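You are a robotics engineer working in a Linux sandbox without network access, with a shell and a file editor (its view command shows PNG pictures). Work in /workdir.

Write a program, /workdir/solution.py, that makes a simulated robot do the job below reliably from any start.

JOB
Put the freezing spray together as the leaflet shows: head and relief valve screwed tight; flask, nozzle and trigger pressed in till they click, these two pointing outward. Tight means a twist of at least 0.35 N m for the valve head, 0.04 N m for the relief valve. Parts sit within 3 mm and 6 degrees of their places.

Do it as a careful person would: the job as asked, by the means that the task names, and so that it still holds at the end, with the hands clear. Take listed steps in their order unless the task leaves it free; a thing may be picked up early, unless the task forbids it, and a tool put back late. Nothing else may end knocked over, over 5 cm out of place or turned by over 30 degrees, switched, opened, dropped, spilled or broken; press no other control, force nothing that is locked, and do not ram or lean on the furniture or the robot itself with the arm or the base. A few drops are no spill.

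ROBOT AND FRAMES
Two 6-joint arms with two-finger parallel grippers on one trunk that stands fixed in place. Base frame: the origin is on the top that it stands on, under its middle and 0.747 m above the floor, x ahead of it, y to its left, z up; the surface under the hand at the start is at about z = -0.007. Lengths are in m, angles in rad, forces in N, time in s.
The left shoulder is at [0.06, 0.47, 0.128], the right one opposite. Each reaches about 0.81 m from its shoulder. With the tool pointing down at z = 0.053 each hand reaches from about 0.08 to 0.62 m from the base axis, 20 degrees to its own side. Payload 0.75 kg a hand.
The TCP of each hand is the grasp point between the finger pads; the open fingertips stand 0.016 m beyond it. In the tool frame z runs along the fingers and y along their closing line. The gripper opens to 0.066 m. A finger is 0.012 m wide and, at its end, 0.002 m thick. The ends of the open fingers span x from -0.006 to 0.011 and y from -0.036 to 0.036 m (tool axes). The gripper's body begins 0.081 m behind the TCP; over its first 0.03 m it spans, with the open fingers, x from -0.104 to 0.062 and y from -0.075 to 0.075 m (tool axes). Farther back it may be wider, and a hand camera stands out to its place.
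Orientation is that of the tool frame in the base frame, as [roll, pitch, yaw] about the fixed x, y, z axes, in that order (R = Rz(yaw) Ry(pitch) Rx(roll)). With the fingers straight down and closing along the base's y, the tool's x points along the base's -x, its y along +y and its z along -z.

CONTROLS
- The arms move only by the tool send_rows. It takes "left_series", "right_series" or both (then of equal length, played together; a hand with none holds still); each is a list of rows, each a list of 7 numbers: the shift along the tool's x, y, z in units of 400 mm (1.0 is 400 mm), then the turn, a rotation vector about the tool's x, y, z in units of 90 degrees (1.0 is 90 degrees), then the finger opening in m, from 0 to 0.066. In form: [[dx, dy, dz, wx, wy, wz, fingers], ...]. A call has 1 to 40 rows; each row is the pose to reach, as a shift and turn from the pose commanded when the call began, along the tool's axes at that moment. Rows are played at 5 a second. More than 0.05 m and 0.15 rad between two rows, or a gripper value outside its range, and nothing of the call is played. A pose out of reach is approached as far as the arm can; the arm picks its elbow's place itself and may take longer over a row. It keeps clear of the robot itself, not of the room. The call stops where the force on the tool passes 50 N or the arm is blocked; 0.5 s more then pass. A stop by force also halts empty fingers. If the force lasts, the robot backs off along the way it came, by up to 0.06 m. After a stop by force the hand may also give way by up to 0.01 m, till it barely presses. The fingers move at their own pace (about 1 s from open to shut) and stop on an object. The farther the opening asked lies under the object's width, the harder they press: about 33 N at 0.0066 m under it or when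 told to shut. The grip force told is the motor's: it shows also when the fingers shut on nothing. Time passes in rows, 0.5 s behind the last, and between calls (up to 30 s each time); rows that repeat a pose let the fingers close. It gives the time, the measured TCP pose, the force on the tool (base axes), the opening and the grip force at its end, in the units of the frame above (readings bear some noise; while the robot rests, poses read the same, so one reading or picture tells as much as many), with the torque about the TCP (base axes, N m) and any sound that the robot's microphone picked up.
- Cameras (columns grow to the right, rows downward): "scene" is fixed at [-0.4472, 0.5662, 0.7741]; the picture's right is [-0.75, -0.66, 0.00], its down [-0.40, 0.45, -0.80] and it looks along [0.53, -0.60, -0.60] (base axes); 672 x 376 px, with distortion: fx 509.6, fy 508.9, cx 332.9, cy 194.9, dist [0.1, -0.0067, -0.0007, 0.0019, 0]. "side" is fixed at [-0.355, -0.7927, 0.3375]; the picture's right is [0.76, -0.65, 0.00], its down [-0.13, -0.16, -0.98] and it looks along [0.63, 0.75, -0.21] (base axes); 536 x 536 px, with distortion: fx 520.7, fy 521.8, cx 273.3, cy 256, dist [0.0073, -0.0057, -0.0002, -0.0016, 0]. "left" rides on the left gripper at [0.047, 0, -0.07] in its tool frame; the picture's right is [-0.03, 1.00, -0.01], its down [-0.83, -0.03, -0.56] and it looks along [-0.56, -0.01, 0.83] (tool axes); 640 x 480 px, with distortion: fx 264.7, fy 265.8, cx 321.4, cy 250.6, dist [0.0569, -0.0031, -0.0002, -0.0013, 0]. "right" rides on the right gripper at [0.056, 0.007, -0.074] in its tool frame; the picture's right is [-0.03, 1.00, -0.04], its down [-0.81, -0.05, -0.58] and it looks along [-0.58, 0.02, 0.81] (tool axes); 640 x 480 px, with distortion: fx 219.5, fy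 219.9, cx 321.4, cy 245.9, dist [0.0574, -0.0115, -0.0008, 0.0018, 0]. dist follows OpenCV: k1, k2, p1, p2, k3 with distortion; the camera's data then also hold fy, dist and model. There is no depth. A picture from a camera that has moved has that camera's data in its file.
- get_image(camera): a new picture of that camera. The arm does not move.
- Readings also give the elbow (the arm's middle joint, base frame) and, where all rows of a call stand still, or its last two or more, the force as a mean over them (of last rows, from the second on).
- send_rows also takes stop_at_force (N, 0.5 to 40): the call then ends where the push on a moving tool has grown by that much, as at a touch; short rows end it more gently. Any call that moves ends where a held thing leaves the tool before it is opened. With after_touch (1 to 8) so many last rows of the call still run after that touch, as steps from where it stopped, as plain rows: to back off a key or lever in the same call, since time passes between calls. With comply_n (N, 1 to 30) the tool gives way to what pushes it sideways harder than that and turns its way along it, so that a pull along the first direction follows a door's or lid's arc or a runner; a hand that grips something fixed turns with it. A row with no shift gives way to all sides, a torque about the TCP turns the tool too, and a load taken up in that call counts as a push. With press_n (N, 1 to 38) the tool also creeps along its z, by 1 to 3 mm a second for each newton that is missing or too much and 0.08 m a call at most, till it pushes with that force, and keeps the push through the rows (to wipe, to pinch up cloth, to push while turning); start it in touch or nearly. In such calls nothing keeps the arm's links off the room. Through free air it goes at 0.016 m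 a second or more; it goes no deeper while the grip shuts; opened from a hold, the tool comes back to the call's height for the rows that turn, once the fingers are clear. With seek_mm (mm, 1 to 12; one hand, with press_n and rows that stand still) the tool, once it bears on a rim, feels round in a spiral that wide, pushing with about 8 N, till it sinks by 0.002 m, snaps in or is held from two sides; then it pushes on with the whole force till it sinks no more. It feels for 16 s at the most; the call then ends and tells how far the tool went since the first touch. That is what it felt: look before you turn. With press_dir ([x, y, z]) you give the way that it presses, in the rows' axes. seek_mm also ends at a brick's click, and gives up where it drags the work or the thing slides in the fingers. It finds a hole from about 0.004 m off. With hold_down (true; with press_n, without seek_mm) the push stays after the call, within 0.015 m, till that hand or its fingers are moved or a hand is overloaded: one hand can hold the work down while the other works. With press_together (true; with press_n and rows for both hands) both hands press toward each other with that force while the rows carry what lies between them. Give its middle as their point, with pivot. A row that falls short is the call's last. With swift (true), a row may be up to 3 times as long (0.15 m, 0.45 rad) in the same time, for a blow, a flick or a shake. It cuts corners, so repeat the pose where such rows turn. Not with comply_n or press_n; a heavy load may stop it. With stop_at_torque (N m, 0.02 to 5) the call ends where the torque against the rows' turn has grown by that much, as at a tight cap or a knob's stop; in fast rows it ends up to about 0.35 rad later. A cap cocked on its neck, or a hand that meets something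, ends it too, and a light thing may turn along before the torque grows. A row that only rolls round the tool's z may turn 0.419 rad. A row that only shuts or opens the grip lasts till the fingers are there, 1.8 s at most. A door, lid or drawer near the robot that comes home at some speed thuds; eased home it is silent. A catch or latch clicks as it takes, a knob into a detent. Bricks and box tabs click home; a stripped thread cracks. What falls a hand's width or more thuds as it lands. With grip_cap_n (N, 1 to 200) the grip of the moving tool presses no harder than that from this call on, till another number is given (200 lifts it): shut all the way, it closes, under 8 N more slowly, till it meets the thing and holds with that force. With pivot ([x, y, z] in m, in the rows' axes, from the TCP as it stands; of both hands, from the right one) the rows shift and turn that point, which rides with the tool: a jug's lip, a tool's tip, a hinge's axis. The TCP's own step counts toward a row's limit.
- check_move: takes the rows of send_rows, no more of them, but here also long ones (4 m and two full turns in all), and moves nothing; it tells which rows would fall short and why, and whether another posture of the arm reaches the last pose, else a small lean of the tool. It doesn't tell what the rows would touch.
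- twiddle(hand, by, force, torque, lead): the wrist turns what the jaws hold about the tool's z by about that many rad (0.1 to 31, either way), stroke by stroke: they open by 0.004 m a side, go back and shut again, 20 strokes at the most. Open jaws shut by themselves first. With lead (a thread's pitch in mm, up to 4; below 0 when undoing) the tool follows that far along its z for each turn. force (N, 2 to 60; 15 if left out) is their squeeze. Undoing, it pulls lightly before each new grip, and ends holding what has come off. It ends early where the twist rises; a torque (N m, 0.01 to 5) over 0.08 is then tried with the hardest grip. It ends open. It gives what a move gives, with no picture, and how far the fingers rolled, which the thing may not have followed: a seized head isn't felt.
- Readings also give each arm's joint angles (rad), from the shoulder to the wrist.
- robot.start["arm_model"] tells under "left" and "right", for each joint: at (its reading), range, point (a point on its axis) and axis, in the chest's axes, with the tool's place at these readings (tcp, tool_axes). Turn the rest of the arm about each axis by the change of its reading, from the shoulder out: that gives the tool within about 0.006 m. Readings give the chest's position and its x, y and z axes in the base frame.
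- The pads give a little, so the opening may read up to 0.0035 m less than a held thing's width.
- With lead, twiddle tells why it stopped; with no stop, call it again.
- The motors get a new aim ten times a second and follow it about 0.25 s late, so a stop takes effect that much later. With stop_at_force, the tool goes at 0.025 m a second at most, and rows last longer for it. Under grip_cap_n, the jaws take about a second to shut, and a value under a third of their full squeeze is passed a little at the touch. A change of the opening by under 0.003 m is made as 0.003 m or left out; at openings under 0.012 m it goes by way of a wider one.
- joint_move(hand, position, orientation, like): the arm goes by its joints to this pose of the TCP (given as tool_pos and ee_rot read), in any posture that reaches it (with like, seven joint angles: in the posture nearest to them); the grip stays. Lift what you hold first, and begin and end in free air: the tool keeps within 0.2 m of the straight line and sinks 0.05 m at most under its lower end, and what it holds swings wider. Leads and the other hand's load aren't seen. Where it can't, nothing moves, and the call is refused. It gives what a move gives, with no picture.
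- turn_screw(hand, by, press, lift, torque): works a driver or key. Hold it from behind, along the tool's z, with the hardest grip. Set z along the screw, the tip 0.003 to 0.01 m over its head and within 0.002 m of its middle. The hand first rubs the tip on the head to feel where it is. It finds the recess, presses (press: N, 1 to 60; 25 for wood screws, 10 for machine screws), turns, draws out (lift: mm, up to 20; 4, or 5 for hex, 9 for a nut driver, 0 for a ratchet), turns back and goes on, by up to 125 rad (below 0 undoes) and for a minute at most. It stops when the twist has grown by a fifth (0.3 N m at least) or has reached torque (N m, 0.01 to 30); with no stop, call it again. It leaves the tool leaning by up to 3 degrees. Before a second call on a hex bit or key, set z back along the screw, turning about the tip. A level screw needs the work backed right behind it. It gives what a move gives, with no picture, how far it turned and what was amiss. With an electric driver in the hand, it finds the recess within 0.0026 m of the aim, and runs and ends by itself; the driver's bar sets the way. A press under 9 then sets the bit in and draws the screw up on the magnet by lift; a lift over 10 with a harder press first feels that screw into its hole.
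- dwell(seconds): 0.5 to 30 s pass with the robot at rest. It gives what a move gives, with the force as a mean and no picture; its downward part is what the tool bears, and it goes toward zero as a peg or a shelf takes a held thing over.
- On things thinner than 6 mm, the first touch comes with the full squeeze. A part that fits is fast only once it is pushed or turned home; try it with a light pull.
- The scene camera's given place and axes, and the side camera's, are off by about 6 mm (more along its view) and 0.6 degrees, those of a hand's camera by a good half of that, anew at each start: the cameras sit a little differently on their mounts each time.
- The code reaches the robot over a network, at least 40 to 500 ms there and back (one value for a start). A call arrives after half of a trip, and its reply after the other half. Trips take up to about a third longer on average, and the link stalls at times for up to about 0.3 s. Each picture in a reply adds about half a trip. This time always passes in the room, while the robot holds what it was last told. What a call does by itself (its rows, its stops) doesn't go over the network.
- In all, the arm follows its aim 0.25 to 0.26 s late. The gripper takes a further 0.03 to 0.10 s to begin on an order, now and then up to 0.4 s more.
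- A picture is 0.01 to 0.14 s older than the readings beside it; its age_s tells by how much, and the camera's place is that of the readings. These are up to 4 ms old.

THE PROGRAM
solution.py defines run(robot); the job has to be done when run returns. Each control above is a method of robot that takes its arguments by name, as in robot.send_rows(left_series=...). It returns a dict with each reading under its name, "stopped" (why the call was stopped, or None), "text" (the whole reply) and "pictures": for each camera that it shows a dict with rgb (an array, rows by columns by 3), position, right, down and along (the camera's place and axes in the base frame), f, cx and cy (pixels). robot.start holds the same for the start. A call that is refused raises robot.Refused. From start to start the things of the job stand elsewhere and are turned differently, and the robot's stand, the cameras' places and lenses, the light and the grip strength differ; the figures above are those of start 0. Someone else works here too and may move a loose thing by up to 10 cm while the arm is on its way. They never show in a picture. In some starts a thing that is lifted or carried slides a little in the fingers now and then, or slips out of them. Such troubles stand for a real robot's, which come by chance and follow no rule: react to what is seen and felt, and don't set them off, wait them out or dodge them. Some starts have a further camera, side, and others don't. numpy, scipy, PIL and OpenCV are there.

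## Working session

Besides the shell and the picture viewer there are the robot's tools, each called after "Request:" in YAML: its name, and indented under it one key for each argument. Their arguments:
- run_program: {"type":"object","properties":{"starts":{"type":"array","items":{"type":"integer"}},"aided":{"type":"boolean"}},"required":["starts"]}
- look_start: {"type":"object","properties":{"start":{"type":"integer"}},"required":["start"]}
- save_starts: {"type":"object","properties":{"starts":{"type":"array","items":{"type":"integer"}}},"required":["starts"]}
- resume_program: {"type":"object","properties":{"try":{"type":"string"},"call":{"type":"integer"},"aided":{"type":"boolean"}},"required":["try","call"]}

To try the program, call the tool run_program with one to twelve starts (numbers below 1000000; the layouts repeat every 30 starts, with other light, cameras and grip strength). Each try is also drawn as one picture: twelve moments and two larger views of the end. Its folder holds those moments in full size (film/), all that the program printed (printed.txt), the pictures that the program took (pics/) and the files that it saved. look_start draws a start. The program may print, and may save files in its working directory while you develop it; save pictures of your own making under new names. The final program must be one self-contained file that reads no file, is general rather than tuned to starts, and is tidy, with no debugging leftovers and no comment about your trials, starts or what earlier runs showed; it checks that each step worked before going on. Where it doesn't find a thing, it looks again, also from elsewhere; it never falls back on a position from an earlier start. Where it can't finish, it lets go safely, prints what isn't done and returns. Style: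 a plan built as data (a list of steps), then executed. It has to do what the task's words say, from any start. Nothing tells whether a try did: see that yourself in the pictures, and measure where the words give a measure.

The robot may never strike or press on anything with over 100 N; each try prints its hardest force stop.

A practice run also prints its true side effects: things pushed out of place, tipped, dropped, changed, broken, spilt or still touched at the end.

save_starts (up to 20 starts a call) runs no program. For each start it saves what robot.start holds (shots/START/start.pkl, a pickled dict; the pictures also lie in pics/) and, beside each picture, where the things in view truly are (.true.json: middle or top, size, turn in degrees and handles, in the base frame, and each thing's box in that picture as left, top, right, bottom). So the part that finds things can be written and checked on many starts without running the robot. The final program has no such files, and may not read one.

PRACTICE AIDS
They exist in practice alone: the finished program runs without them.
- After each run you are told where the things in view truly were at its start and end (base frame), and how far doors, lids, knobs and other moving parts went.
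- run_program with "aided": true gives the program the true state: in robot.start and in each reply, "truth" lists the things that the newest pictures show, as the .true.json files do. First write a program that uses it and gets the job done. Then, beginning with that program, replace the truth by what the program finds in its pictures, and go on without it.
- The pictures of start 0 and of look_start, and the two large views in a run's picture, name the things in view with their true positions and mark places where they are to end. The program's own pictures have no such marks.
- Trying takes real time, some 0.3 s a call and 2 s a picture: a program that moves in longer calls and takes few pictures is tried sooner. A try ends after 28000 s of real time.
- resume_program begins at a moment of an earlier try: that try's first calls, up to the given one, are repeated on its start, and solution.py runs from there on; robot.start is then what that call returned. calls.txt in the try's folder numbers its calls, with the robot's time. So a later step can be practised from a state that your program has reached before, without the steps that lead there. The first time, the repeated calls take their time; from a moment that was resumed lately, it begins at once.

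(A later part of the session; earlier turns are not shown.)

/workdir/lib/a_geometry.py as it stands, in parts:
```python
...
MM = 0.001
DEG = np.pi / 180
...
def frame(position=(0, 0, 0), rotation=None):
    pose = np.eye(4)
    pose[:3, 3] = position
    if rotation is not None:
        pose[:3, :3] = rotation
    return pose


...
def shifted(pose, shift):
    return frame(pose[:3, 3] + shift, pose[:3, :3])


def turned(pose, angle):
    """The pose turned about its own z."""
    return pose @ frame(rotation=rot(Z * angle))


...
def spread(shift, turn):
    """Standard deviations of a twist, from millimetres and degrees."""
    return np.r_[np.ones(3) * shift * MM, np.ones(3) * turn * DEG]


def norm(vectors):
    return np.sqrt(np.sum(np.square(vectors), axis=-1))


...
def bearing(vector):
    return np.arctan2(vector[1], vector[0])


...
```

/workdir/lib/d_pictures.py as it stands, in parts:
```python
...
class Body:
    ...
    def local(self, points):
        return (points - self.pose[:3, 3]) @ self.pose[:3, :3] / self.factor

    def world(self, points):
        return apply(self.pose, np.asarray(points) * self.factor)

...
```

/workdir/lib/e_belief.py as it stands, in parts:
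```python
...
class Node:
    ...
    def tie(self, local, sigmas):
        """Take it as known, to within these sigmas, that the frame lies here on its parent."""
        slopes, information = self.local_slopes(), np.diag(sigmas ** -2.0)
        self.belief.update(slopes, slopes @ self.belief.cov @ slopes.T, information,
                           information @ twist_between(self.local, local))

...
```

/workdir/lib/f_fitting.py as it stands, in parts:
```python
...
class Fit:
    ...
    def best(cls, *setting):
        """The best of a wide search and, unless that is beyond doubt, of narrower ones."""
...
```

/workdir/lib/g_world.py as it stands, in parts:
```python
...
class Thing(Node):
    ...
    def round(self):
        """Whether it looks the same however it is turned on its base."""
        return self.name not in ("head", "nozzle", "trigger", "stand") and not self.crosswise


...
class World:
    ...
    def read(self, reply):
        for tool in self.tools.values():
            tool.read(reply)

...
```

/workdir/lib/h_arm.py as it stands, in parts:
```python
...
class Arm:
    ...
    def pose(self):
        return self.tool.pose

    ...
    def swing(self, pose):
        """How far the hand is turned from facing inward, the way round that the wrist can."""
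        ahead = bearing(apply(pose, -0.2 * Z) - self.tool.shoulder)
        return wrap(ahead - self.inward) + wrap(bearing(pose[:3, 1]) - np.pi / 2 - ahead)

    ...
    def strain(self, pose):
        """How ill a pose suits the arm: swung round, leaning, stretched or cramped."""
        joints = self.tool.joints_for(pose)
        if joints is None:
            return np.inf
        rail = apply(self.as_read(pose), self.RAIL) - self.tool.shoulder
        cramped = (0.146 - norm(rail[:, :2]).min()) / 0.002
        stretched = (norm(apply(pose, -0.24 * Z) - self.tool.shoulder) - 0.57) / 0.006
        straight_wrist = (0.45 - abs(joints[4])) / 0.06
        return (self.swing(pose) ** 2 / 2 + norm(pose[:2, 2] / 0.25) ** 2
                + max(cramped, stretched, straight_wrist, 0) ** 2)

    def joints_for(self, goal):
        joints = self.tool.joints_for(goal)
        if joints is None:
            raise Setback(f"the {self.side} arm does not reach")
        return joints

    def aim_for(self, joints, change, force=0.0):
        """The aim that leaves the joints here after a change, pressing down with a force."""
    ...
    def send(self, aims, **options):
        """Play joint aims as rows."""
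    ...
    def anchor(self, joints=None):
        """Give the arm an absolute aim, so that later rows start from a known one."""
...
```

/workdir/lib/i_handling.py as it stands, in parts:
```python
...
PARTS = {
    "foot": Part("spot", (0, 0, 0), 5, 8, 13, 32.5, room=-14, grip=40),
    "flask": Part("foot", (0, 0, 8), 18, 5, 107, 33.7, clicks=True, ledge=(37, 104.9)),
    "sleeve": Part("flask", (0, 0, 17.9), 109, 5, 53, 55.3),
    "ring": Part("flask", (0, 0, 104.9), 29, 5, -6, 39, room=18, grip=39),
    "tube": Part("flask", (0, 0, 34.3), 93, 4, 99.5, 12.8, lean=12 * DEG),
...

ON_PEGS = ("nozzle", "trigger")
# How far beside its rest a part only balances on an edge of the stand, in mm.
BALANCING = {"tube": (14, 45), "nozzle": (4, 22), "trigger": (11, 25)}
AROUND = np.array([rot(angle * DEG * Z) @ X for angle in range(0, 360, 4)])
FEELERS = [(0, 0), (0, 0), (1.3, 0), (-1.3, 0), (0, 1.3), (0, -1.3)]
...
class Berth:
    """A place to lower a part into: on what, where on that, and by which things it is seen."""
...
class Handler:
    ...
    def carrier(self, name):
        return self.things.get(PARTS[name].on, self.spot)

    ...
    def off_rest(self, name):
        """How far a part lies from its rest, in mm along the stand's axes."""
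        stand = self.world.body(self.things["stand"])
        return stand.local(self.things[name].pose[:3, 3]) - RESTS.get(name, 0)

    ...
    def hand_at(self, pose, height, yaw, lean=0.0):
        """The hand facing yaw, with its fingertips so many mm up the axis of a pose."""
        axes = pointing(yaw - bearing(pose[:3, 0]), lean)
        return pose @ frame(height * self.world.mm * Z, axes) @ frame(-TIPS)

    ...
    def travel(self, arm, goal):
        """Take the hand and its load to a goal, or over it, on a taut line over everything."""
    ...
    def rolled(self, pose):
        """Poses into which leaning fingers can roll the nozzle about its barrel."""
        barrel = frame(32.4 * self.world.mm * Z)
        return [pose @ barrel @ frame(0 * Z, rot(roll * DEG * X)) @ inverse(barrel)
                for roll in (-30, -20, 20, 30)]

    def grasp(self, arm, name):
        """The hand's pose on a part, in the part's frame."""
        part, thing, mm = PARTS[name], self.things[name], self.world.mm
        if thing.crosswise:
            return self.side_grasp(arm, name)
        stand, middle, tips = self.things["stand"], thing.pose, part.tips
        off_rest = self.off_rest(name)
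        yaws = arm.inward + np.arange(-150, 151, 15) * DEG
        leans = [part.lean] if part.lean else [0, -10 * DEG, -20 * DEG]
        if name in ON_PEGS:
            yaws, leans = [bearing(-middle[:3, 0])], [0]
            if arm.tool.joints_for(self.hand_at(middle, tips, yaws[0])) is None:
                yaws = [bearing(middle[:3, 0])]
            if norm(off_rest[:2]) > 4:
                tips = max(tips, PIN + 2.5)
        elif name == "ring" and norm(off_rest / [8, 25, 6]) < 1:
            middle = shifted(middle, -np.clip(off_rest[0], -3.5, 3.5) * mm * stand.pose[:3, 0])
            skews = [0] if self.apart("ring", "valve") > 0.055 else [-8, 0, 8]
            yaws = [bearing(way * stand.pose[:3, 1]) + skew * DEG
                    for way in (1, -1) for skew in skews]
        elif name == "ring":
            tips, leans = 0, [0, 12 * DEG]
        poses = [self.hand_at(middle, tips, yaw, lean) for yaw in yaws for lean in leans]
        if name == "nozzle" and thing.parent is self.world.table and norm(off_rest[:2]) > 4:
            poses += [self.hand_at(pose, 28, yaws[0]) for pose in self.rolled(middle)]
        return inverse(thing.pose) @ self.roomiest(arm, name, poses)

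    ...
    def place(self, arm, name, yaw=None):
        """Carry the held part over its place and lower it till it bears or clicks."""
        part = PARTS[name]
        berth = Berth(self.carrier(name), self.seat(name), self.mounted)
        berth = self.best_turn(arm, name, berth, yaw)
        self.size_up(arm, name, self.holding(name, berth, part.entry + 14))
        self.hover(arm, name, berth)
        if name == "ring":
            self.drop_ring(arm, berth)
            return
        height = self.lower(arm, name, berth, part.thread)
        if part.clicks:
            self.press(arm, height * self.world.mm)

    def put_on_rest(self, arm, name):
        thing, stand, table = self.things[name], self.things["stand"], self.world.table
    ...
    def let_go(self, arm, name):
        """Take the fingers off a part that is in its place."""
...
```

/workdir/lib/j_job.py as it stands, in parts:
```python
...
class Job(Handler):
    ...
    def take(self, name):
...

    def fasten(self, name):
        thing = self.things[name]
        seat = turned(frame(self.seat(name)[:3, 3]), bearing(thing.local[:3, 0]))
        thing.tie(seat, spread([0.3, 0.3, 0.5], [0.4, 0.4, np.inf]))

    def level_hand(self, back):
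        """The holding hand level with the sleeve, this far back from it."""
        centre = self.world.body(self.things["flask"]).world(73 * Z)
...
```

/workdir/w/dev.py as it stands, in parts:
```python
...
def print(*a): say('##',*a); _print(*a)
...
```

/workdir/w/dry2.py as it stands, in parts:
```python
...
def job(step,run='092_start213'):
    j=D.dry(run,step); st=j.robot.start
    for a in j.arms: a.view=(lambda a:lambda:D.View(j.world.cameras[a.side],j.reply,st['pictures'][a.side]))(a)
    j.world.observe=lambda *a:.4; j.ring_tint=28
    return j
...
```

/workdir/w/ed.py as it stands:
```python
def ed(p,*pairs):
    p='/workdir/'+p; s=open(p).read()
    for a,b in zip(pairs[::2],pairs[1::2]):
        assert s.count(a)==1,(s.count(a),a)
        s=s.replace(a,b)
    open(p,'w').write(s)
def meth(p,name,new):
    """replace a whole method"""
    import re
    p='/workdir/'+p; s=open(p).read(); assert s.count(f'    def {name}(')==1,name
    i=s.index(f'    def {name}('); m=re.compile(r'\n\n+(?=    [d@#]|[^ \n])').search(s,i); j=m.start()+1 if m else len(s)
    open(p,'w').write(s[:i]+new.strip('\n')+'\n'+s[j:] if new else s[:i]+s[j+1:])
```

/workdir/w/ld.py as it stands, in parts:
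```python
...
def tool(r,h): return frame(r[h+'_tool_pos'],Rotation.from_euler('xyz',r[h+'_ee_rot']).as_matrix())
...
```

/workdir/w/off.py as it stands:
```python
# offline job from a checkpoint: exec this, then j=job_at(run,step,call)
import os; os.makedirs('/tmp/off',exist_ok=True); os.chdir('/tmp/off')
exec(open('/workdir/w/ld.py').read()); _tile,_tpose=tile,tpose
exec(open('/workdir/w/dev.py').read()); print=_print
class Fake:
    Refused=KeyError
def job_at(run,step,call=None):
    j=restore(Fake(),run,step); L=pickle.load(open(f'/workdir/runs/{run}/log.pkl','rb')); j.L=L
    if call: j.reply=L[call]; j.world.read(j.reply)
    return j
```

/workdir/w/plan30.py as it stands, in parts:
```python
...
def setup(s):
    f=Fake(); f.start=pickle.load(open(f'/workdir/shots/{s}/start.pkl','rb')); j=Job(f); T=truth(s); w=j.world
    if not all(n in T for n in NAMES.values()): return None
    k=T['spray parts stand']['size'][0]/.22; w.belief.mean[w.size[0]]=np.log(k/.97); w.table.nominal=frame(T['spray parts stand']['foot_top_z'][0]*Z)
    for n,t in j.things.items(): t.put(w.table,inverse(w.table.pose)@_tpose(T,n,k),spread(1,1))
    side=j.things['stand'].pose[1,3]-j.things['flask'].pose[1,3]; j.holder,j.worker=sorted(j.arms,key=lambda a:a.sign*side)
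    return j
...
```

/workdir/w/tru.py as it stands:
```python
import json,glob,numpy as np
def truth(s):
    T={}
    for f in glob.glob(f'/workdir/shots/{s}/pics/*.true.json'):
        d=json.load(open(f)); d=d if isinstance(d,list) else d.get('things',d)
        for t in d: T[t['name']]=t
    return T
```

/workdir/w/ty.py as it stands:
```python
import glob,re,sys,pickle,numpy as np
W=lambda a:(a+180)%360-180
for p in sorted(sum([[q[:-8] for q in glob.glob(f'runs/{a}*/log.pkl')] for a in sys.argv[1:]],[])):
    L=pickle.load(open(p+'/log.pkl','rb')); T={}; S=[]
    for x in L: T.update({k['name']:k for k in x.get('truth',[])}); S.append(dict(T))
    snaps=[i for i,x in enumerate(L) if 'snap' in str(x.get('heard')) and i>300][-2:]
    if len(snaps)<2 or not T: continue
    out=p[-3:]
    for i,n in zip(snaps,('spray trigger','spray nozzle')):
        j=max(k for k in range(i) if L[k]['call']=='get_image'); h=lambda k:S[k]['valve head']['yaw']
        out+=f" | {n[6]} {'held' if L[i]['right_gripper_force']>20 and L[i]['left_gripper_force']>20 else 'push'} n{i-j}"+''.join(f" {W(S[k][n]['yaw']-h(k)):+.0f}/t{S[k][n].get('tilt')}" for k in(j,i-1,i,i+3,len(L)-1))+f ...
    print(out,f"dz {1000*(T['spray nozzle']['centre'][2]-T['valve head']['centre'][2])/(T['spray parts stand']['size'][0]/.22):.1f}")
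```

```bash
cd /workdir && export OMP_NUM_THREADS=1 OPENBLAS_NUM_THREADS=1
cat > w/t1.py <<'E'
import sys; sys.path.insert(0,'/workdir/w')
import dry2, dry as D, numpy as np
j=dry2.job(16,'095_start296'); a=j.worker; t=j.things['nozzle']; DEG=D.DEG
print(a.tool.linkage.limits/DEG, a.tool.joints/DEG, a.swing(a.pose)/DEG)
def mv(*goals,step=0):
    for g in goals:
        q=a.tool.joints_for(g); print(g[:3,3]*1000,round(a.swing(g)/DEG),None if q is None else (q/DEG).round())
a.move=mv
g=j.grasp(a,'nozzle'); j.travel(a,D.shifted(t.pose@g,.075*D.Z))
E
python w/t1.py
cat > w/t2.py <<'E'
import sys; sys.argv=sys.argv[:1]
exec(open('/workdir/w/plan30.py').read().split("if __name__")[0])
for s in range(30):
    j=setup(s)
    if not j: print(s,'-'); continue
    a=j.worker; o=[]
    for n in ON_PEGS:
        t=j.things[n]; P=j.hand_at(t.pose,PARTS[n].tips,bearing(-t.pose[:3,0])); q=a.tool.joints_for(P)
        o.append(f"{n} swing {a.swing(P)/DEG:.0f} j5 {None if q is None else round(q[5]/DEG)}")
    print(s,a.side,*o,sep=' | ')
E
python w/t2.py
```

```text
[[-175.  175.]
 [-104.   70.]
 [   2.  178.]
 [-175.  175.]
 [-105.  126.]
 [-175.  175.]] [82.5  4.1 91.3 -2.4 85.7  0.1] -8.08166415836536
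[ 132.2 -115.   184.9] -53 [ 77.  -1. 100.   2.  78.  38.]
[ 152.7 -134.2  170.2] -97 [ 74.  -7. 110.  -0.  67.  80.]
[ 173.1 -153.3  155.5] -142 [ 76. -10. 117. -12.  61. 131.]
[ 193.6 -172.5  140.8] -186 None
0 | right | nozzle swing -10 j5 4 | trigger swing -10 j5 -16
1 | right | nozzle swing -8 j5 -6 | trigger swing -8 j5 -22
2 | right | nozzle swing -9 j5 -13 | trigger swing -9 j5 -28
3 | right | nozzle swing 20 j5 -45 | trigger swing 18 j5 -53
4 | right | nozzle swing -5 j5 -4 | trigger swing -5 j5 -19
5 | right | nozzle swing 4 j5 -21 | trigger swing 4 j5 -33
6 | right | nozzle swing 12 j5 -38 | trigger swing 12 j5 -45
7 | left | nozzle swing 2 j5 -16 | trigger swing 4 j5 -2
8 | right | nozzle swing 0 j5 -6 | trigger swing 0 j5 -27
9 | right | nozzle swing 4 j5 -28 | trigger swing 4 j5 -38
10 | right | nozzle swing -61 j5 76 | trigger swing -61 j5 71
11 | right | nozzle swing 145 j5 -139 | trigger swing 10 j5 -28
12 | right | nozzle swing 26 j5 -44 | trigger swing 26 j5 -53
13 | right | nozzle swing 44 j5 -50 | trigger swing -30 j5 -2
14 | right | nozzle swing -22 j5 -1 | trigger swing -22 j5 -14
15 | right | nozzle swing -16 j5 14 | trigger swing -16 j5 -2
16 | right | nozzle swing -15 j5 -5 | trigger swing 7 j5 -38
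17 | right | nozzle swing 0 j5 -38 | trigger swing 18 j5 -64
18 | right | nozzle swing 1 j5 2 | trigger swing 1 j5 -15
19 | right | nozzle swing 15 j5 -66 | trigger swing 23 j5 -81
20 | right | nozzle swing 2 j5 -1 | trigger swing 0 j5 -17
21 | right | nozzle swing 32 j5 -58 | trigger swing 32 j5 -63
22 | right | nozzle swing -16 j5 -1 | trigger swing -42 j5 8
23 | right | nozzle swing -100 j5 73 | trigger swing -1 j5 -30
24 | right | nozzle swing 13 j5 -46 | trigger swing 6 j5 -51
25 | right | nozzle swing -3 j5 -22 | trigger swing -3 j5 -34
26 | right | nozzle swing -186 j5 161 | trigger swing -27 j5 -9
27 -
28 | left | nozzle swing -5 j5 -18 | trigger swing 2 j5 10
29 | right | nozzle swing 4 j5 -12 | trigger swing -5 j5 -23
```

```bash
cd /workdir && export OMP_NUM_THREADS=1 OPENBLAS_NUM_THREADS=1
cat >> w/t1.py <<'E'
print(j.off_rest('nozzle'), t.pose[:3,:3], t.crosswise)
P=t.pose@g; print(P[:3,:3]*100,P[:3,3]*1000, a.tool.joints_for(P)/DEG, a.strain(P))
for p in [t.pose,*j.rolled(t.pose)]:
  for s in (-1,1):
    P=j.hand_at(p,28,D.bearing(s*t.pose[:3,0])); q=a.tool.joints_for(P); print(s,(P[:3,2]*100).round(),None if q is None else (q/DEG).round(),a.strain(P))
E
python w/t1.py; grep -n "nozzle" runs/095_start296/log.txt | head -20; ls runs/095_start296/pics | tail -12; cat w/pv.py
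```

```text
[[-175.  175.]
 [-104.   70.]
 [   2.  178.]
 [-175.  175.]
 [-105.  126.]
 [-175.  175.]] [82.5  4.1 91.3 -2.4 85.7  0.1] -8.08166415836536
[ 132.2 -115.   184.9] -53 [ 77.  -1. 100.   2.  78.  38.]
[ 152.7 -134.2  170.2] -97 [ 74.  -7. 110.  -0.  67.  80.]
[ 173.1 -153.3  155.5] -142 [ 76. -10. 117. -12.  61. 131.]
[ 193.6 -172.5  140.8] -186 None
[57.3  0.6  0.3] [[ 0.1 -1.   0. ]
 [ 1.   0.1 -0. ]
 [ 0.   0.   1. ]] False
[[ 10.4  93.6  33.7]
 [ 99.5  -9.8  -3.5]
 [  0.   33.9 -94.1]] [ 193.6 -172.5   65.8] [  78.     1.7  124.3  -27.    54.6 -171.9] 7.109297113935915
-1 [  -0.    0. -100.] [ 65.   3. 120.  -2.  58. 161.] 5.267591043972369
1 [  -0.    0. -100.] [ 66.   4. 118.  -2.  58. -19.] 0.005564436374592836
-1 [ 49.  -5. -87.] [  84.    3.  126.  -39.   57. -158.] 9.227313172649376
1 [ 49.  -5. -87.] [ 84.   4. 125. -39.  57.  22.] 3.964746729526089
-1 [ 34.  -3. -94.] [  78.    2.  124.  -27.   55. -172.] 7.109297113935915
1 [ 34.  -3. -94.] [ 78.   3. 123. -27.  55.   8.] 1.8469299725399793
-1 [-34.   4. -94.] [ 54.   9. 114.  16.  69. 141.] 7.16910800776021
1 [-34.   4. -94.] [ 55.  10. 113.  16.  69. -38.] 1.907422664044595
-1 [-50.   5. -86.] [ 50.  14. 111.  23.  75. 135.] 9.307727845679482
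1 [-50.   5. -86.] [ 50.  15. 109.  23.  76. -45.] 4.046242910655576
22:search nozzle 8 True [ 196.9 -170.9   23.5] 84 None
35:    fit 25l nozzle sup0.54 seen0.85 len122 m0.2 [ 0.  -0.2  0.   0.1  0.   0.2]
253:== 5 secure nozzle call 194 real 560 k 0.954
261:    fit 197r nozzle sup0.93 seen1.00 len327 m0.8 [ 0.3  0.7 -0.2 -0.2  0.4  0.4]
310:    fit 233r nozzle sup0.92 seen0.62 len245 m1.0 [ 0.1 -0.3  0.2  0.3  0.3 -0.4]
747:    fit 496r nozzle sup0.94 seen0.91 len494 m1.4 [ 1.   0.4 -0.9  0.2  0.2  0.2]
1046:    fit 661r nozzle sup0.94 seen1.00 len347 m0.7 [-0.1  0.4 -0.4 -0.1  0.1  0.1]
1105:== 16 mount nozzle call 695 real 3338 k 0.956
1106:## Setback (press the nozzle on, pointing outward): the right arm does not reach
1111:== 16 mount nozzle call 698 real 3361 k 0.956
1112:## Setback (press the nozzle on, pointing outward): the right arm does not reach
1117:== 16 mount nozzle call 701 real 3384 k 0.956
1118:## Setback (press the nozzle on, pointing outward): the right arm does not reach
1123:== 16 mount nozzle call 704 real 3400 k 0.956
1124:## Setback (press the nozzle on, pointing outward): the right arm does not reach
1129:== 16 mount nozzle call 707 real 3417 k 0.956
1130:## Setback (press the nozzle on, pointing outward): the right arm does not reach
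1135:== 16 mount nozzle call 710 real 3434 k 0.956
1136:## Setback (press the nozzle on, pointing outward): the right arm does not reach
1151:## Not done: press the nozzle on, pointing outward; check that the valve head is still tight; clear the hands and check the spray
727_right.json
727_right.png
729_right.json
729_right.png
731_right.json
731_right.png
733_right.json
733_right.png
735_right.json
735_right.png
752_right.json
752_right.png
# pv.py run cols crop(1/0) n...   pictures by log index
exec(open('/workdir/w/ld.py').read())
L,_,_=load('/workdir/runs/'+sys.argv[1]); cols=int(sys.argv[2]); crop=float(sys.argv[3]); tl=[]
for n in sys.argv[4:]:
    if ':' in n: r,n=n.split(':'); L=load('/workdir/runs/'+r)[0]
    im=cv2.imread(list(L[int(n)]['pictures'].values())[-1]['file'])[::-1,::-1]; w,h=int(320*crop),int(240*crop); cy=min(280,480-h)
    im=cv2.resize((255*(im[cy-h:cy+h,320-w:320+w]/255)**.75).astype(np.uint8),(400,300),interpolation=cv2.INTER_AREA if crop>.75 else cv2.INTER_CUBIC); cv2.putText(im,n,(5,18),0,.55,(0,255,255),1); tl.append(im)
sheet(tl,cols)
```

```bash
cd /workdir && export OMP_NUM_THREADS=1 OPENBLAS_NUM_THREADS=1; python w/pv.py 095_start296 3 0.8 197 496 661; ls -d runs/*start26 runs/*start176 runs/*start11 runs/*start131 runs/*start161 runs/*start191 runs/*start251; for r in runs/*start176 runs/*start251 runs/*start191; do echo $r; grep "in hand nozzle\|^##" $r/log.txt; done; cat lib/c_shapes.py
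```

```text
runs/007_start11
runs/007_start26
runs/043_start26
runs/049_start26
runs/050_start26
runs/051_start26
runs/054_start26
runs/078_start131
runs/081_start161
runs/081_start176
runs/085_start191
runs/093_start251
runs/081_start176
## Setback (stand the foot where both hands reach it): the fingers missed the foot
## Setback (turn the pegs clear of the holding hand): the pegs do not show
## Setback (turn the pegs clear of the holding hand): the pegs do not show
## Setback (turn the pegs clear of the holding hand): the pegs do not show
## Setback (turn the pegs clear of the holding hand): the pegs do not show
## Not done: turn the pegs clear of the holding hand; press the trigger on, pointing outward; drop; press the nozzle on, pointing outward; check that the valve head is still tight; clear the hands and check the spray
## 590 calls, 2465 s, cpu 123 s
runs/093_start251
## Setback (screw the relief valve on tight): stopped in row 6 (right hand): the held thing left the tool; the commanded pose is now the measured one
in hand nozzle swing -35 [ 0.3 -0.  -0.9] [ 1.6 -0.7] op 2.3
## Setback (press the nozzle on, pointing outward): the nozzle is not where it was
## Setback (press the nozzle on, pointing outward): stopped in row 6 (right hand): the held thing left the tool; the commanded pose is now the measured one
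in hand nozzle swing -157 [35.3  8.4  7.5] [ -1.2 -57.2] op -1.3
## Setback (press the nozzle on, pointing outward): the nozzle caught on its way in
in hand nozzle swing -67 [0.3 0.8 5. ] [ 0.8 -1. ] op -0.6
## CRASH me.time()-T0>CAP or os.path.exists('/workdir/STOP'): raise RuntimeError('time cap')
## 1256 calls, 5402 s, cpu 287 s
runs/085_start191
## Setback (set the valve head on the neck): the head is not where it was
## Setback (screw the relief valve on tight): the valve caught on its way in
## Setback (screw the relief valve on tight): the valve caught on its way in
## Setback (screw the relief valve on tight): the valve caught on its way in
## Setback (screw the relief valve on tight): the valve caught on its way in
## Not done: screw the relief valve on tight; turn the pegs clear of the holding hand; drop; press the trigger on, pointing outward; drop; press the nozzle on, pointing outward; check that the valve head is still tight; clear the hands and check the spray
## 893 calls, 3353 s, cpu 147 s


# ---------------------------------------------------------------- the things (mm)
# Each has its origin at the foot of its axis. Solids called "rough" only hide and hinder.

PEG_OFFSET, PIN, RIM = 16.9, 9.5, 127
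RESTS = {"ring": (-74.7, -31, 15.9), "valve": (-5, -35, 8), "tube": (-50.3, 40, 11.85),
         "nozzle": (55.3, -35.1, 30), "trigger": (55.3, 40, 58)}


def peg(colour, x):
    return Lathe(colour, [(0, 36.5), (6.35, 36.5), (6.35, 39.2), (3.35, 39.2), (3.35, 47.3),
                          (1.9, 48.75), (0, 48.75)], (x, 0, 0))


SHAPES = {
    "foot": Shape(
        Lathe("black", [(0, 0), (49.45, 0), (49.45, 4.6), (30.6, 8), (30.6, 25.9), (24.2, 25.9),
                        (24.2, 8), (0, 8)], creases=(4, 5))),
    "flask": Shape(
        Lathe("mirror", [(0, 0), (22.4, 0), (23.9, 2.3), (23.9, 102), (0, 104)]),
        Lathe("steel", [(0, 103.5), (23.9, 103.5), (22.8, 104.9), (16.85, 104.9),
                        (16.85, 125.2), (14.2, 127), (13, 127), (11.8, 125.8), (11.8, 105),
                        (0, 105)], creases=(7,))),
    "sleeve": Shape(
        Lathe("blue", [(24.6, 0), (27.65, 0), (27.65, 75), (24.6, 75)], creases=(2, 3),
              hollow=True)),
    "ring": Shape(
        Lathe("orange", [(17.45, 0), (23.3, 0), (23.3, 4.5), (17.45, 4.5)], hollow=True)),
    "tube": Shape(
        Lathe("brass", [(0, 0), (3, 0), (3, 92.7), (15.1, 92.7), (15.1, 95.2), (6.4, 95.2),
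                        (6.4, 105), (0, 105)], creases=(6,))),
    "head": Shape(
        Lathe("black", [(0, 0), (25.5, 0), (25.8, 36.5), (0, 36.5)], creases=(2,)),
        peg("brass", PEG_OFFSET), peg("red", -PEG_OFFSET),
        Lathe("steel", [(0, 36.5), (2.9, 36.5), (2.9, 43.1), (1.9, 44.1), (0, 44.1)])),
    "valve": Shape(
        Lathe("rough", [(0, 0), (6.45, 0), (6.45, 12.8), (8.8, 12.8), (8.8, 26.9), (0, 26.9)]),
        rod("green", 7.4, 27.2, 30.8)),
    "nozzle": Shape(
        rod("brass", 6.8, 0, 20.8), rod("brass", 2.7, 19.8, 30.4),
        Lathe("brass", [(0, 2), (2.7, 2), (2.7, 48.1), (4.7, 48.1), (4.7, 56.8), (1.5, 64.3),
                        (0, 64.3)], (0, 0, 32.4), X)),
    "trigger": Shape(
        rod("red", 6.9, 0, 22),
        prism("red", [(2, 13.7), (20.2, 13.7), (20.9, 21.2), (2, 21.2)], 11.3),
        prism("red", [(17.2, 13.7), (20.9, 21.2), (25.9, 15.5), (38.5, -50), (33.7, -50)], 11.3)),
    "stand": Shape(
        box("white", (-110, 110), (-65, 65), (0, 8)),
        rod("white", 15.9, 7, 104.3, (-50.3, 40, 0)),
        rod("white", 6, 7, 30, (55.3, -35.1, 0)), rod("white", 6, 7, 58, (55.3, 40, 0)),
        box("white", (92.7, 98.2), (-43.2, -27), (7, 59.8)),
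        *(box("white", (x - 3.8, x + 3.8), (-56.8, -7.6), (7, 15.9)) for x in (-86.8, -62.6))),
}
OVAL_RINGS = [Shape(*SHAPES["ring"].solids, stretch=(1 + 0.8 * share, 1 - share, 1))
              for share in (0.1, 0.15, 0.2, 0.25)]

# The stretch by which a part is taken once it has fallen over: its middle, its line, its width.
SIDE_HOLDS = {"flask": ((0, 0, 80), Z, 47.8), "sleeve": ((0, 0, 55), Z, 55.3),
              "tube": ((0, 0, 101.5), Z, 12.8), "head": ((0, 0, 22), Z, 51.2),
              "valve": ((0, 0, 22), Z, 17), "nozzle": ((39, 0, 32.4), X, 5.4),
              "trigger": ((27.6, 0, -11), rot(-13 * DEG * Y) @ Z, 6.8)}

TRUNK_SHAPE = Shape(rod("rough", 52, 0, 45), rod("rough", 45, 0, 64), rod("rough", 34, 0, 105),
                    *(rod("rough", 17, 90 + 40 * i, 130 + 40 * i, (-4 - 16 * i, 0, 0))
                      for i in range(6)))
SHOULDER_SHAPE = Shape(rod("rough", 70, -128, 0))

FINGER_SECTIONS = [((-1.3, 8.6), (-0.1, 1.55), 16.8), ((-16.2, 16.6), (4.05, 20), -24),
                   ((-26, 28), (6.5, 25), -49), ((-26, 29), (7, 30), -85)]


@lru_cache(maxsize=None)
def gripper_shape(opening):
    """The hand in its tool frame, at an opening in mm."""
    fingers = [Block(colour, [(x, side * (y + opening / 2), z)
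                              for xs, ys, z in FINGER_SECTIONS[i:i + 2] for x in xs for y in ys])
               for side in (-1, 1) for i, colour in enumerate(("black", "rough", "rough"))]
    rail = [box("rough", xs, (-75, 75), (-92, -68)) for xs in ((-26, 0), (0, 26))]
    housing = [box("rough", (-106, 26), ys, (-138, -98)) for ys in ((-24, 0), (0, 24))]
    camera = box("rough", (66, 70), (-15, 15), (-90, -60))
    return Shape(*fingers, *rail, *housing, camera)
```

View /workdir/w/a.png

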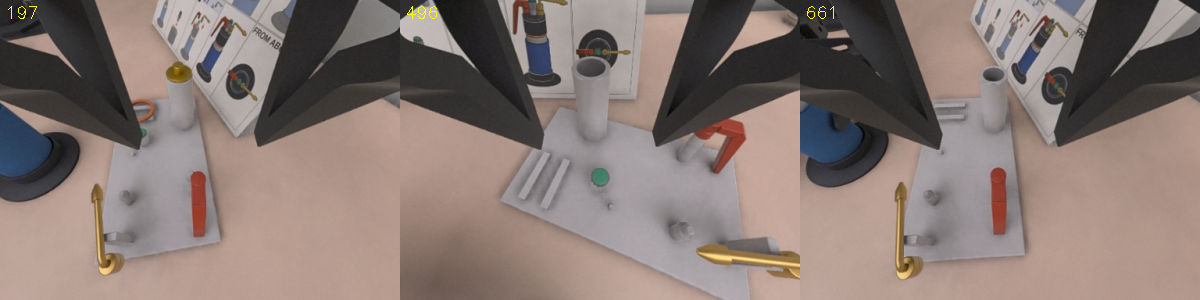

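```bash
cd /workdir && for r in runs/095* runs/093* runs/092*; do echo -n "${r#runs/} "; grep "^turn valve\|^## Setback (screw the rel" $r/log.txt | awk '/^turn/{sub(":","",$3); if($3==0) printf "|"; else if($3==2) printf "%s,",$4; else if ($3==30) printf "(%s)",$4; else printf "%s ",$4} /^##/{printf " SETBACK "}'; echo; done
```

```text
095_start252 5 2 3 4 6 4 3 7 3 (5)(7)(9)(3)(0)(4)(1)(4)(2)(5)(10)(8)(5)(2)(23)|15,
095_start280 4 4 -1 6 2 5 3 4 10 (0)(2)(4)(6)(9)(6)(0)(7)(4)(4)(7)(4)(6)(1)(14)(29)|16,
095_start283 6 4 1 2 4 5 5 5 6 (4)(3)(6)(2)(7)(6)(6)(1)(29)|32,
095_start284 5 5 3 6 3 3 7 4 7 (6)(4)(5)(6)(7)(8)(10)(29)|5,11,10,12,20,
095_start285 2 5 6 8 8 5 4 3 9 (-1)(7)(3)(7)(6)(0)(-1)(5)(7)(7)(5)(6)(3)(3)(6)(5)(10)(5)(7)(11)(4)(2) SETBACK (9)(25)|15,
095_start287 8 3 3 8 1 3 2 7 9 (3)(6)(2)(4)(0)(1)(3)(8)(4)(5)(5)(1)(6)(3)(2)(4)(9)(-2)(18)(-1) SETBACK (18)(15)|6,7,1,1,4,0,12,19,
095_start288 2 4 8 5 5 4 5 5 4 (5)(4)(3)(3)(7)(8)(3)(5)(5)(7)(3)(4)(3)(5)(8)(5)(5)(7)(0)(9) SETBACK (8)(15)|1,5,13,10,22,
095_start291 3 5 1 1 3 2 6 6 4 (6)(-1)(4)(8)(1)(2)(6)(19)|23,
095_start292 2 4 3 6 2 2 4 4 6 (3)(6)(2)(4)(-1)(6)(6)(5)(3)(2)(7)(14)(15)|22,
095_start296 6 2 6 3 11 5 2 2 1 (7)(6)(4)(4)(4)(2)(8)(9)(5)(8)(3)(3)(0)(3)(6)(8)(13) SETBACK (23)|8,4,8,1,-2,-2,9,4,11,16,
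093_start212 
093_start239 5 1 5 4 3 7 6 5 5 (6)(4)(6)(11)(9)(19)|13,8,-1,9,6,18,
093_start240 2 5 7 6 5 8 4 5 6 (6)(2)(4)(5)(8)(5)(-1)(4)(4)(5)(5)(6)(12)(9)(7)(18)|27,
093_start241 -1 3 -1 4 3 5 8 5 2 (8)(6)(2)(3)(7)(4)(11)(30)|29,
093_start245 5 3 1 4 3 2 5 5 7 (5)(3)(1)(1)(2)(2)(4)(13)(26)|11,12,9,14,
093_start247 3 2 4 4 6 9 5 5 1 (8)(2)(0)(3)(9)(25)|17,
093_start248 8 4 4 3 0 4 5 5 7 (3)(4)(8)(3)(5)(5)(7)(3)(3)(10)(22)|3,1,8,6,7,13,17,
093_start251  SETBACK 6 1 2 8 5 4 6 4 4 (3)(1)(7)(8)(15)|12,16,
093_start256 7 7 5 2 5 6 6 7 8 (6)(5)(4)(1)(12)(0)(5)(6)(6)(5)(3)(5)(26)|13,15,
093_start260 4 4 5 5 4 2 8 4 1 (2)(3)(7)(4)(1)(21)(4)|15,
092_start212 
092_start213 2 5 6 -3 6 4 -3 4 4 (4)(4)(5)(7)(10)(37)|25,
092_start214 5 8 5 7 2 3 6 2 3 (3)(5)(3)(5)(2)(4)(5)(8)(27)|5,22,
092_start216 4 4 1 2 12 8 2 6 2 (6)(6)(7)(8)(3)(4)(3)(-1)(2)(27)|31,
092_start219 5 1 1 6 4 3 8 5 -3 (0)(-1)(-6)(8)(-1)(1)(4)(5)(0)(3)(13)(12)|11,20,
092_start229 5 5 3 2 6 6 9 3 3 (7)(6)(2)(4)(3)(3)(1)(7)(8)(13) SETBACK (11)(17)|29,
092_start234 
092_start238 11 1 4 0 2 1 6 4 5 (4)(3)(5) SETBACK  SETBACK  SETBACK  SETBACK 
092_start239 5 4 -3 4 3 4 4 1 6 (4)(6)(1)(5)(0)(3)(7)(3)(4)(4)(7)(2)(7)(2)(-1)(4)(8)(4)(0)(1)(-1)(5)(4)(8)|4,3,6,5,7,9,7,7,4,5,5,7,7,3,3,4,7,4,3,3,(-5)(6)(4)|0,2,1,6,5,8,9,14,
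```

```bash
cd /workdir && sed -n 900,960p runs/095_start296/log.txt | grep -v "fit " | cut -c1-200
```

```text
  581 t1029.9  {right: 8, grip_cap_n: 200} [126.8 -11.9 168.5] F [0.0, 2.5, -2.3] T [0.28, -0.11, 0.0] op31.1 g0.0
  583 t1033.8  {right: 5, grip_cap_n: 24} [126.7 -11.9 168.5] F [-0.3, -0.1, 0.4] T [0.01, -0.01, 0.08] op15.1 g21.5
turn valve 30: 8 hold 8  
  584 t1035.3  {right: 3, grip_cap_n: 24} [126.8 -11.8 168.5] F [-0.5, -2.0, 0.1] T [-0.34, -0.05, 0.03] op15.1 g21.1
turn valve 30: 3 hold 4  
  585 t1036.8  {right: 3, grip_cap_n: 24} [127.1 -11.6 168.6] F [2.3, 12.1, 3.5] T [-0.42, 0.08, 0.03] op15.1 g21.8
turn valve 30: 3 hold 4  
  586 t1039.5  {right: 8, grip_cap_n: 200} [126.6 -12.  168.2] F [-0.4, -4.7, -4.6] T [0.32, -0.13, 0.0] op31.1 g0.0
  588 t1043.4  {right: 5, grip_cap_n: 24} [126.7 -11.9 168.2] F [-0.5, -7.9, -0.3] T [0.43, 0.01, 0.0] op15.1 g21.4
turn valve 30: 0 hold 4  
  589 t1045.0  {right: 3, grip_cap_n: 24} [126.6 -11.8 168.3] F [0.0, -4.7, -0.4] T [-0.3, 0.08, 0.03] op15.1 g21.0
turn valve 30: 3 hold 4  
  590 t1046.5  {right: 3, grip_cap_n: 24} [126.8 -11.6 168.3] F [-1.1, -6.8, -2.0] T [0.04, 0.06, 0.06] op15.1 g21.2
turn valve 30: 6 hold 8  
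  591 t1049.2  {right: 8, grip_cap_n: 200} [126.6 -12.1 168.3] F [-0.1, -1.2, -2.4] T [0.3, -0.13, -0.04] op31.1 g0.0
  593 t1053.7  {right: 5, grip_cap_n: 24} [126.8 -11.5 168.3] F [1.8, 9.4, 3.6] T [-0.39, 0.11, 0.08] op15.7 g20.1
turn valve 30: 8 hold 4  
  594 t1055.7  {right: 3, grip_cap_n: 24} [124.3  -9.3 168.9] F [-0.7, 4.6, 0.8] T [0.27, -0.03, 0.13] op14.6 g19.0
turn valve 30: 13 hold 9  
  595 t1057.7  {right: 3, grip_cap_n: 24} [124.9  -8.1 169.4] F [0.0, 8.9, 0.0] T [0.29, 0.13, 0.09] op11.3 g19.1
## Setback (screw the relief valve on tight): the fingers missed the valve
== None recover call 595 real 2558 k 0.956
  596 t1059.3  {left: 3} [119.1 -20.3  68.4] F [0.9, -5.9, 9.5] T [0.37, -0.11, -0.12] op48.4 g30.2
  597 t1061.1  {right: 4, grip_cap_n: 200} [125.6  -9.9 169.5] F [0.0, 1.4, 0.1] T [-0.41, 0.01, -0.06] op22.7 g0.0
  598 t1063.1  {right: 5} [125.4  -9.  194.4] F [-3.1, -17.9, -8.4] T [0.49, 0.05, -0.02] op22.7 g0.1
  599 t1065.2  {right: 6} [125.3  -9.9 195. ] F [-0.6, 0.6, -1.6] T [-0.07, -0.03, -0.04] op22.7 g0.2
== 13 screw valve call 599 real 2616 k 0.956
  600 t1069.8  {right: 18} [127.7 -11.2 221.2] F [-2.2, -18.9, -8.8] T [0.47, 0.02, -0.01] op31.7 g0.0
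  601 t1071.1 joint_mover {} [127.7 -11.3 221.5] F [-1.2, -3.4, -3.9] T [-0.11, 0.04, 0.03] op31.7 g0.1
  603 t1074.0  {right: 3} [128.2 -11.2 201.1] F [2.9, 25.1, 7.5] T [-0.47, -0.04, -0.04] op31.7 g0.0
  605 t1077.5  {right: 6} [128.6 -11.8 170.7] F [0.2, 4.8, 7.5] T [-0.5, -0.02, -0.03] op31.7 g0.0
  607 t1080.2  {right: 2} [128.6 -10.9 168.1] F [-1.3, -5.6, 1.3] T [-0.46, 0.16, -0.03] op31.7 g0.0
  608 t1082.9  {right: 5, grip_cap_n: 24} [129.9 -10.4 168. ] F [0.4, -7.9, -0.6] T [0.37, -0.15, 0.23] op15.8 g18.1
turn valve 30: 23 hold 6  
  609 t1085.4  {right: 5, grip_cap_n: 200} [129.  -10.2 168.2] F [-1.0, -5.4, 0.9] T [-0.28, -0.05, -0.08] op31.9 g0.0
```

```bash
cd /workdir && export OMP_NUM_THREADS=1 OPENBLAS_NUM_THREADS=1
cat > w/e1.py <<'E'
exec(open('/workdir/w/ed.py').read())
meth('lib/h_arm.py','bear','''
    def bear(self, force, aside=(0, 0)):
        """Press down where the hand stands or has taken its stand, aiming so far aside."""
        joints, ways = self.tool.joints, np.linalg.pinv(self.tool.jacobian, 1e-2)
        if self.stand is not None:
            joints = self.stand + ways[:, 2] * (self.tool.jacobian[2] @ (joints - self.stand))
        self.send([self.aim_for(joints + ways[:, :2] @ aside, -0.005 * ways[:, 2], force)] * 3)
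''')
ed('lib/h_arm.py','''        straight_wrist = (0.45 - abs(joints[4])) / 0.06
        return (self.swing(pose) ** 2 / 2 + norm(pose[:2, 2] / 0.25) ** 2
                + max(cramped, stretched, straight_wrist, 0) ** 2)''','''        straight_wrist, wound_up = (0.45 - abs(joints[4])) / 0.06, (abs(joints[5]) - 2.5) / 0.1
        return (self.swing(pose) ** 2 / 2 + norm(pose[:2, 2] / 0.25) ** 2
                + max(cramped, stretched, straight_wrist, wound_up, 0) ** 2)''')
meth('lib/i_handling.py','press','''
    def press(self, arm, height, lean=0):
        """Press a part so high over its seat ever harder, till it clicks or the hand slips."""
        start, bounds = arm.pose, [0.003, 0.003, max(height, 0) + 0.003]
        try:
            for force in range(12, 45, 4):
                slip = (arm.pose - start)[:3, 3]
                if self.clicked or norm(slip / bounds) > 1:
                    break
                arm.bear(force, (lean - 2 * slip)[:2])
        except Setback:
            arm.anchor()
        arm.bear(0)
''')
ed('lib/i_handling.py','''        if part.clicks:
            self.press(arm, height * self.world.mm)
''','''        if part.clicks:
            lean = berth.pose[:3, :3] @ PEG_LEAN * (name in ON_PEGS)
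            self.press(arm, height * self.world.mm, lean)
''','''ON_PEGS = ("nozzle", "trigger")
''','''ON_PEGS = ("nozzle", "trigger")
# A push on a peg leans inward and clockwise, so as neither to tip the spray nor to undo its head.
PEG_LEAN = np.array([-1.5, -2.5, 0]) * MM
''','''            yaws, leans = [bearing(-middle[:3, 0])], [0]
            if arm.tool.joints_for(self.hand_at(middle, tips, yaws[0])) is None:
                yaws = [bearing(middle[:3, 0])]
''','''            # With the camera on the part's outer side, the peg shows best.
            toll = {bearing(-middle[:3, 0]): 0, bearing(middle[:3, 0]): 6}
            yaw = min(toll, key=lambda yaw: toll[yaw] + arm.strain(self.hand_at(middle, tips, yaw)))
            yaws, leans = [yaw], [0]
''')
meth('lib/j_job.py','fasten','''
    def fasten(self, name):
        """Believe a part to be home; on a peg it has some play."""
        thing, tilt = self.things[name], 2 if name in ON_PEGS else 0.4
        seat = turned(frame(self.seat(name)[:3, 3]), bearing(thing.local[:3, 0]))
        thing.tie(seat, spread([0.3, 0.3, 0.5], [tilt, tilt, np.inf]))
''')
E
python w/e1.py; python w/ty.py 088 089 090 091 092 093 094; cat w/ty2.py
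```

```text
213 | t held n19 -2/t2 -2/t3 -2/t3 -2/t0 -2/t0 dh+0 | n held n19 -1/t1 -1/t1 -2/t2 -2/t2 -1/t2 dh+1 dz 32.7
214 | t held n13 -1/t1 -2/t1 -2/t0 -2/t0 -1/t0 dh+1 | n held n25 +0/t0 -1/t4 -4/t4 -4/t3 -3/t3 dh+3 dz 32.4
216 | t held n17 -1/t1 -3/t2 -3/t2 -3/t0 -2/t0 dh+1 | n held n9 -1/t1 -1/t1 -1/t1 -1/t1 +0/t1 dh+0 dz 33.2
219 | t held n12 +1/t1 +0/t1 +0/t0 +0/t0 +0/t0 dh+1 | n held n17 -1/t1 +0/t6 +0/t6 +0/t5 -1/t4 dh+0 dz 31.3
229 | t held n13 -2/t2 -2/t2 -2/t2 -2/t0 -3/t0 dh+0 | n held n20 +0/t1 -1/t2 -4/t2 -4/t1 -4/t1 dh+3 dz 32.2
239 | t held n8 -6/t0 -3/t0 -1/t0 +0/t0 +169/t100 dh-5 | n held n1 +90/t0 +90/t0 +90/t0 +90/t0 +90/t0 dh+0 dz -92.3
239 | t held n31 -1/t2 -1/t2 -1/t2 -1/t0 -1/t0 dh+0 | n held n18 +0/t0 +0/t0 +0/t0 +0/t0 +0/t0 dh+0 dz 33.5
240 | t held n7 -2/t2 -2/t2 -2/t0 -2/t0 -2/t0 dh+0 | n push n6 +0/t9 +0/t1 +0/t1 +0/t1 +0/t1 dh+0 dz 33.2
241 | t held n16 -3/t2 -3/t2 -3/t2 -3/t0 -3/t0 dh+0 | n held n15 +1/t0 -1/t1 -5/t1 -5/t1 -5/t1 dh+6 dz 32.9
245 | t held n25 -3/t2 -3/t2 -3/t2 -3/t0 -4/t0 dh+0 | n held n16 +0/t0 -2/t3 -5/t2 -5/t2 -6/t2 dh+5 dz 31.3
248 | t held n12 +1/t3 +0/t4 +0/t1 +0/t0 +1/t0 dh+0 | n held n15 +0/t1 +1/t7 +0/t6 +0/t4 +1/t3 dh+0 dz 32.0
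251 | t held n22 -5/t22 -3/t0 -3/t0 -3/t0 -2/t0 dh+1 | n push n7 -2/t1 -1/t0 -1/t0 +0/t0 +0/t0 dh-2 dz 32.5
256 | t held n15 +0/t3 +0/t3 +0/t2 -1/t0 +0/t0 dh+0 | n held n16 +0/t1 +1/t6 +1/t6 +1/t6 +1/t4 dh+0 dz 31.7
260 | t held n8 -2/t3 -1/t2 -1/t1 -1/t0 -1/t0 dh+0 | n held n18 +0/t0 -1/t5 -1/t5 -2/t4 -2/t3 dh+0 dz 32.2
import glob,re,sys,pickle,numpy as np
W=lambda a:(a+180)%360-180
for a in sys.argv[2:]:
    p=glob.glob(f'runs/09[23]_start{a}')[-1]
    L=pickle.load(open(p+'/log.pkl','rb')); T={}; S=[]
    for x in L: T.update({k['name']:k for k in x.get('truth',[])}); S.append(dict(T))
    w=int(sys.argv[1]); i=[i for i,x in enumerate(L) if 'snap' in str(x.get('heard'))][w]; n=('spray trigger','spray nozzle')[w]
    j=max(k for k in range(i) if L[k]['call']=='get_image'); side='left' if 'left_series' in L[i]['kw'] else 'right'; k0=max(j+1,i-10)
    y=np.radians(S[j][n]['yaw']); R=np.array([[np.cos(y),np.sin(y),0],[-np.sin(y),np.cos(y),0],[0,0,1]]); print(a,side,'yaw',S[j][n]['yaw'])
    for k in range(k0,i+2):
        d=lambda m:W(S[k][m]['yaw']-S[j][m]['yaw'])
        print('  ',(R@(np.array(L[k][side+'_tool_pos'])-L[k0][side+'_tool_pos'])*1000).round(1),f"roll{np.degrees(L[k][side+'_ee_rot'][2]-L[k0][side+'_ee_rot'][2]):.1f} Fz{L[k][side+'_ft_force'][2]:.0f} head{d('valve head'):.0f}/t{S[k]['valve head']['tilt']} flask{d('spray flask'):.0f} foot{d('spray foot'):.0f} part{d(n):.0f}/t{S[k][n]['tilt']}",(R@(np.array(S[k]['valve head']['centre'])-S[j]['valve head']['centre'])*1000).round(),'*'*(k==i))
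```

```bash
cd /workdir && export OMP_NUM_THREADS=1 OPENBLAS_NUM_THREADS=1
cat > w/e1.py <<'E'
exec(open('/workdir/w/ed.py').read())
ed('lib/i_handling.py','''# A push on a peg leans inward and clockwise, so as neither to tip the spray nor to undo its head.
PEG_LEAN = np.array([-1.5, -2.5, 0]) * MM
''','''# A push on a peg tends to tip the spray and to turn its head back under the part. So the push
# leans inward and clockwise, and the part is held a little anticlockwise.
PEG_LEAN, PEG_LEAD = np.array([-1.5, -2.5, 0]) * MM, 1 * DEG
''','''        part = PARTS[name]
        berth = Berth(self.carrier(name), self.seat(name), self.mounted)
''','''        part, on_peg = PARTS[name], name in ON_PEGS
        berth = Berth(self.carrier(name), turned(self.seat(name), PEG_LEAD * on_peg), self.mounted)
''','''            lean = berth.pose[:3, :3] @ PEG_LEAN * (name in ON_PEGS)
            self.press(arm, height * self.world.mm, lean)
''','''            self.press(arm, height * self.world.mm, berth.pose[:3, :3] @ PEG_LEAN * on_peg)
''')
E
python w/e1.py; python w/dry2.py
cat > w/t1.py <<'E'
import sys; sys.path.insert(0,'/workdir/w')
import dry2, dry as D, numpy as np
j=dry2.job(14,'095_start296'); a=j.worker; DEG=D.DEG; j.sight_pegs=lambda:0; j.renew_hold=lambda:0
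h=lambda:print('head',D.bearing(j.things['head'].pose[:3,0])/DEG, 'swing',a.swing(a.pose)/DEG,a.tool.joints/DEG)
h(); dry2.t('face',j,'head',j.face); h()
for n in('trigger','nozzle'):
    dry2.t('take',j,n,lambda:j.take(n)); h(); print(a.pose[:3,2]*100)
    dry2.t('place',j,n,lambda:j.place(a,n)); h(); j.let_go(a,n); j.mounted.append(n)
E
python w/t1.py
```

```text
ring ok 29 None
unhook ok 82 None
slack ok 24 None
seat Setback 252 ['seat_ring:352', 'screw:281'] the head does not come tight
caught flask False
pop ok 273 None
flask Setback 29 ['<lambda>:16', 'mount:118'] the flask has not gone home
pick ok 19 <Arm object at 0x7fa4dce342d0>
trig Setback 103 ['<lambda>:17', 'mount:118'] the trigger has not gone home
finish Setback 18 ['finish:405'] not seen in place: ring
True True
False True
False True
head 55.03543161401926 swing -89.5230757107441 [82.2 22.1 71.5 -1.9 87.2 81.3]
face ok 25 None
head -172.1369964265749 swing -145.46107480518 [ 82.6  21.5  77.7  -2.1  80.  137.6]
take ok 57 <Arm object at 0x7f076da11950>
head -172.1369964265749 swing -22.013210110706076 [ 56.1  11.5 100.4  -2.5  67.2 -12.3]
[   1.3    2.1 -100. ]
place ok 84 None
head -172.1369964265749 swing 99.00630866339229 [  80.7   24.    72.9   -0.9   86.4 -108.8]
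take ok 105 <Arm object at 0x7f076da11950>
head -172.1369964265749 swing -6.087743590429224 [ 78.2  -0.8 120.8 -25.6  59.3   5.6]
[ 34.   -1.6 -94. ]
place ok 135 None
head -172.1369964265749 swing 98.9304334168638 [  84.6   22.8   69.5   -1.    90.2 -104.8]
```

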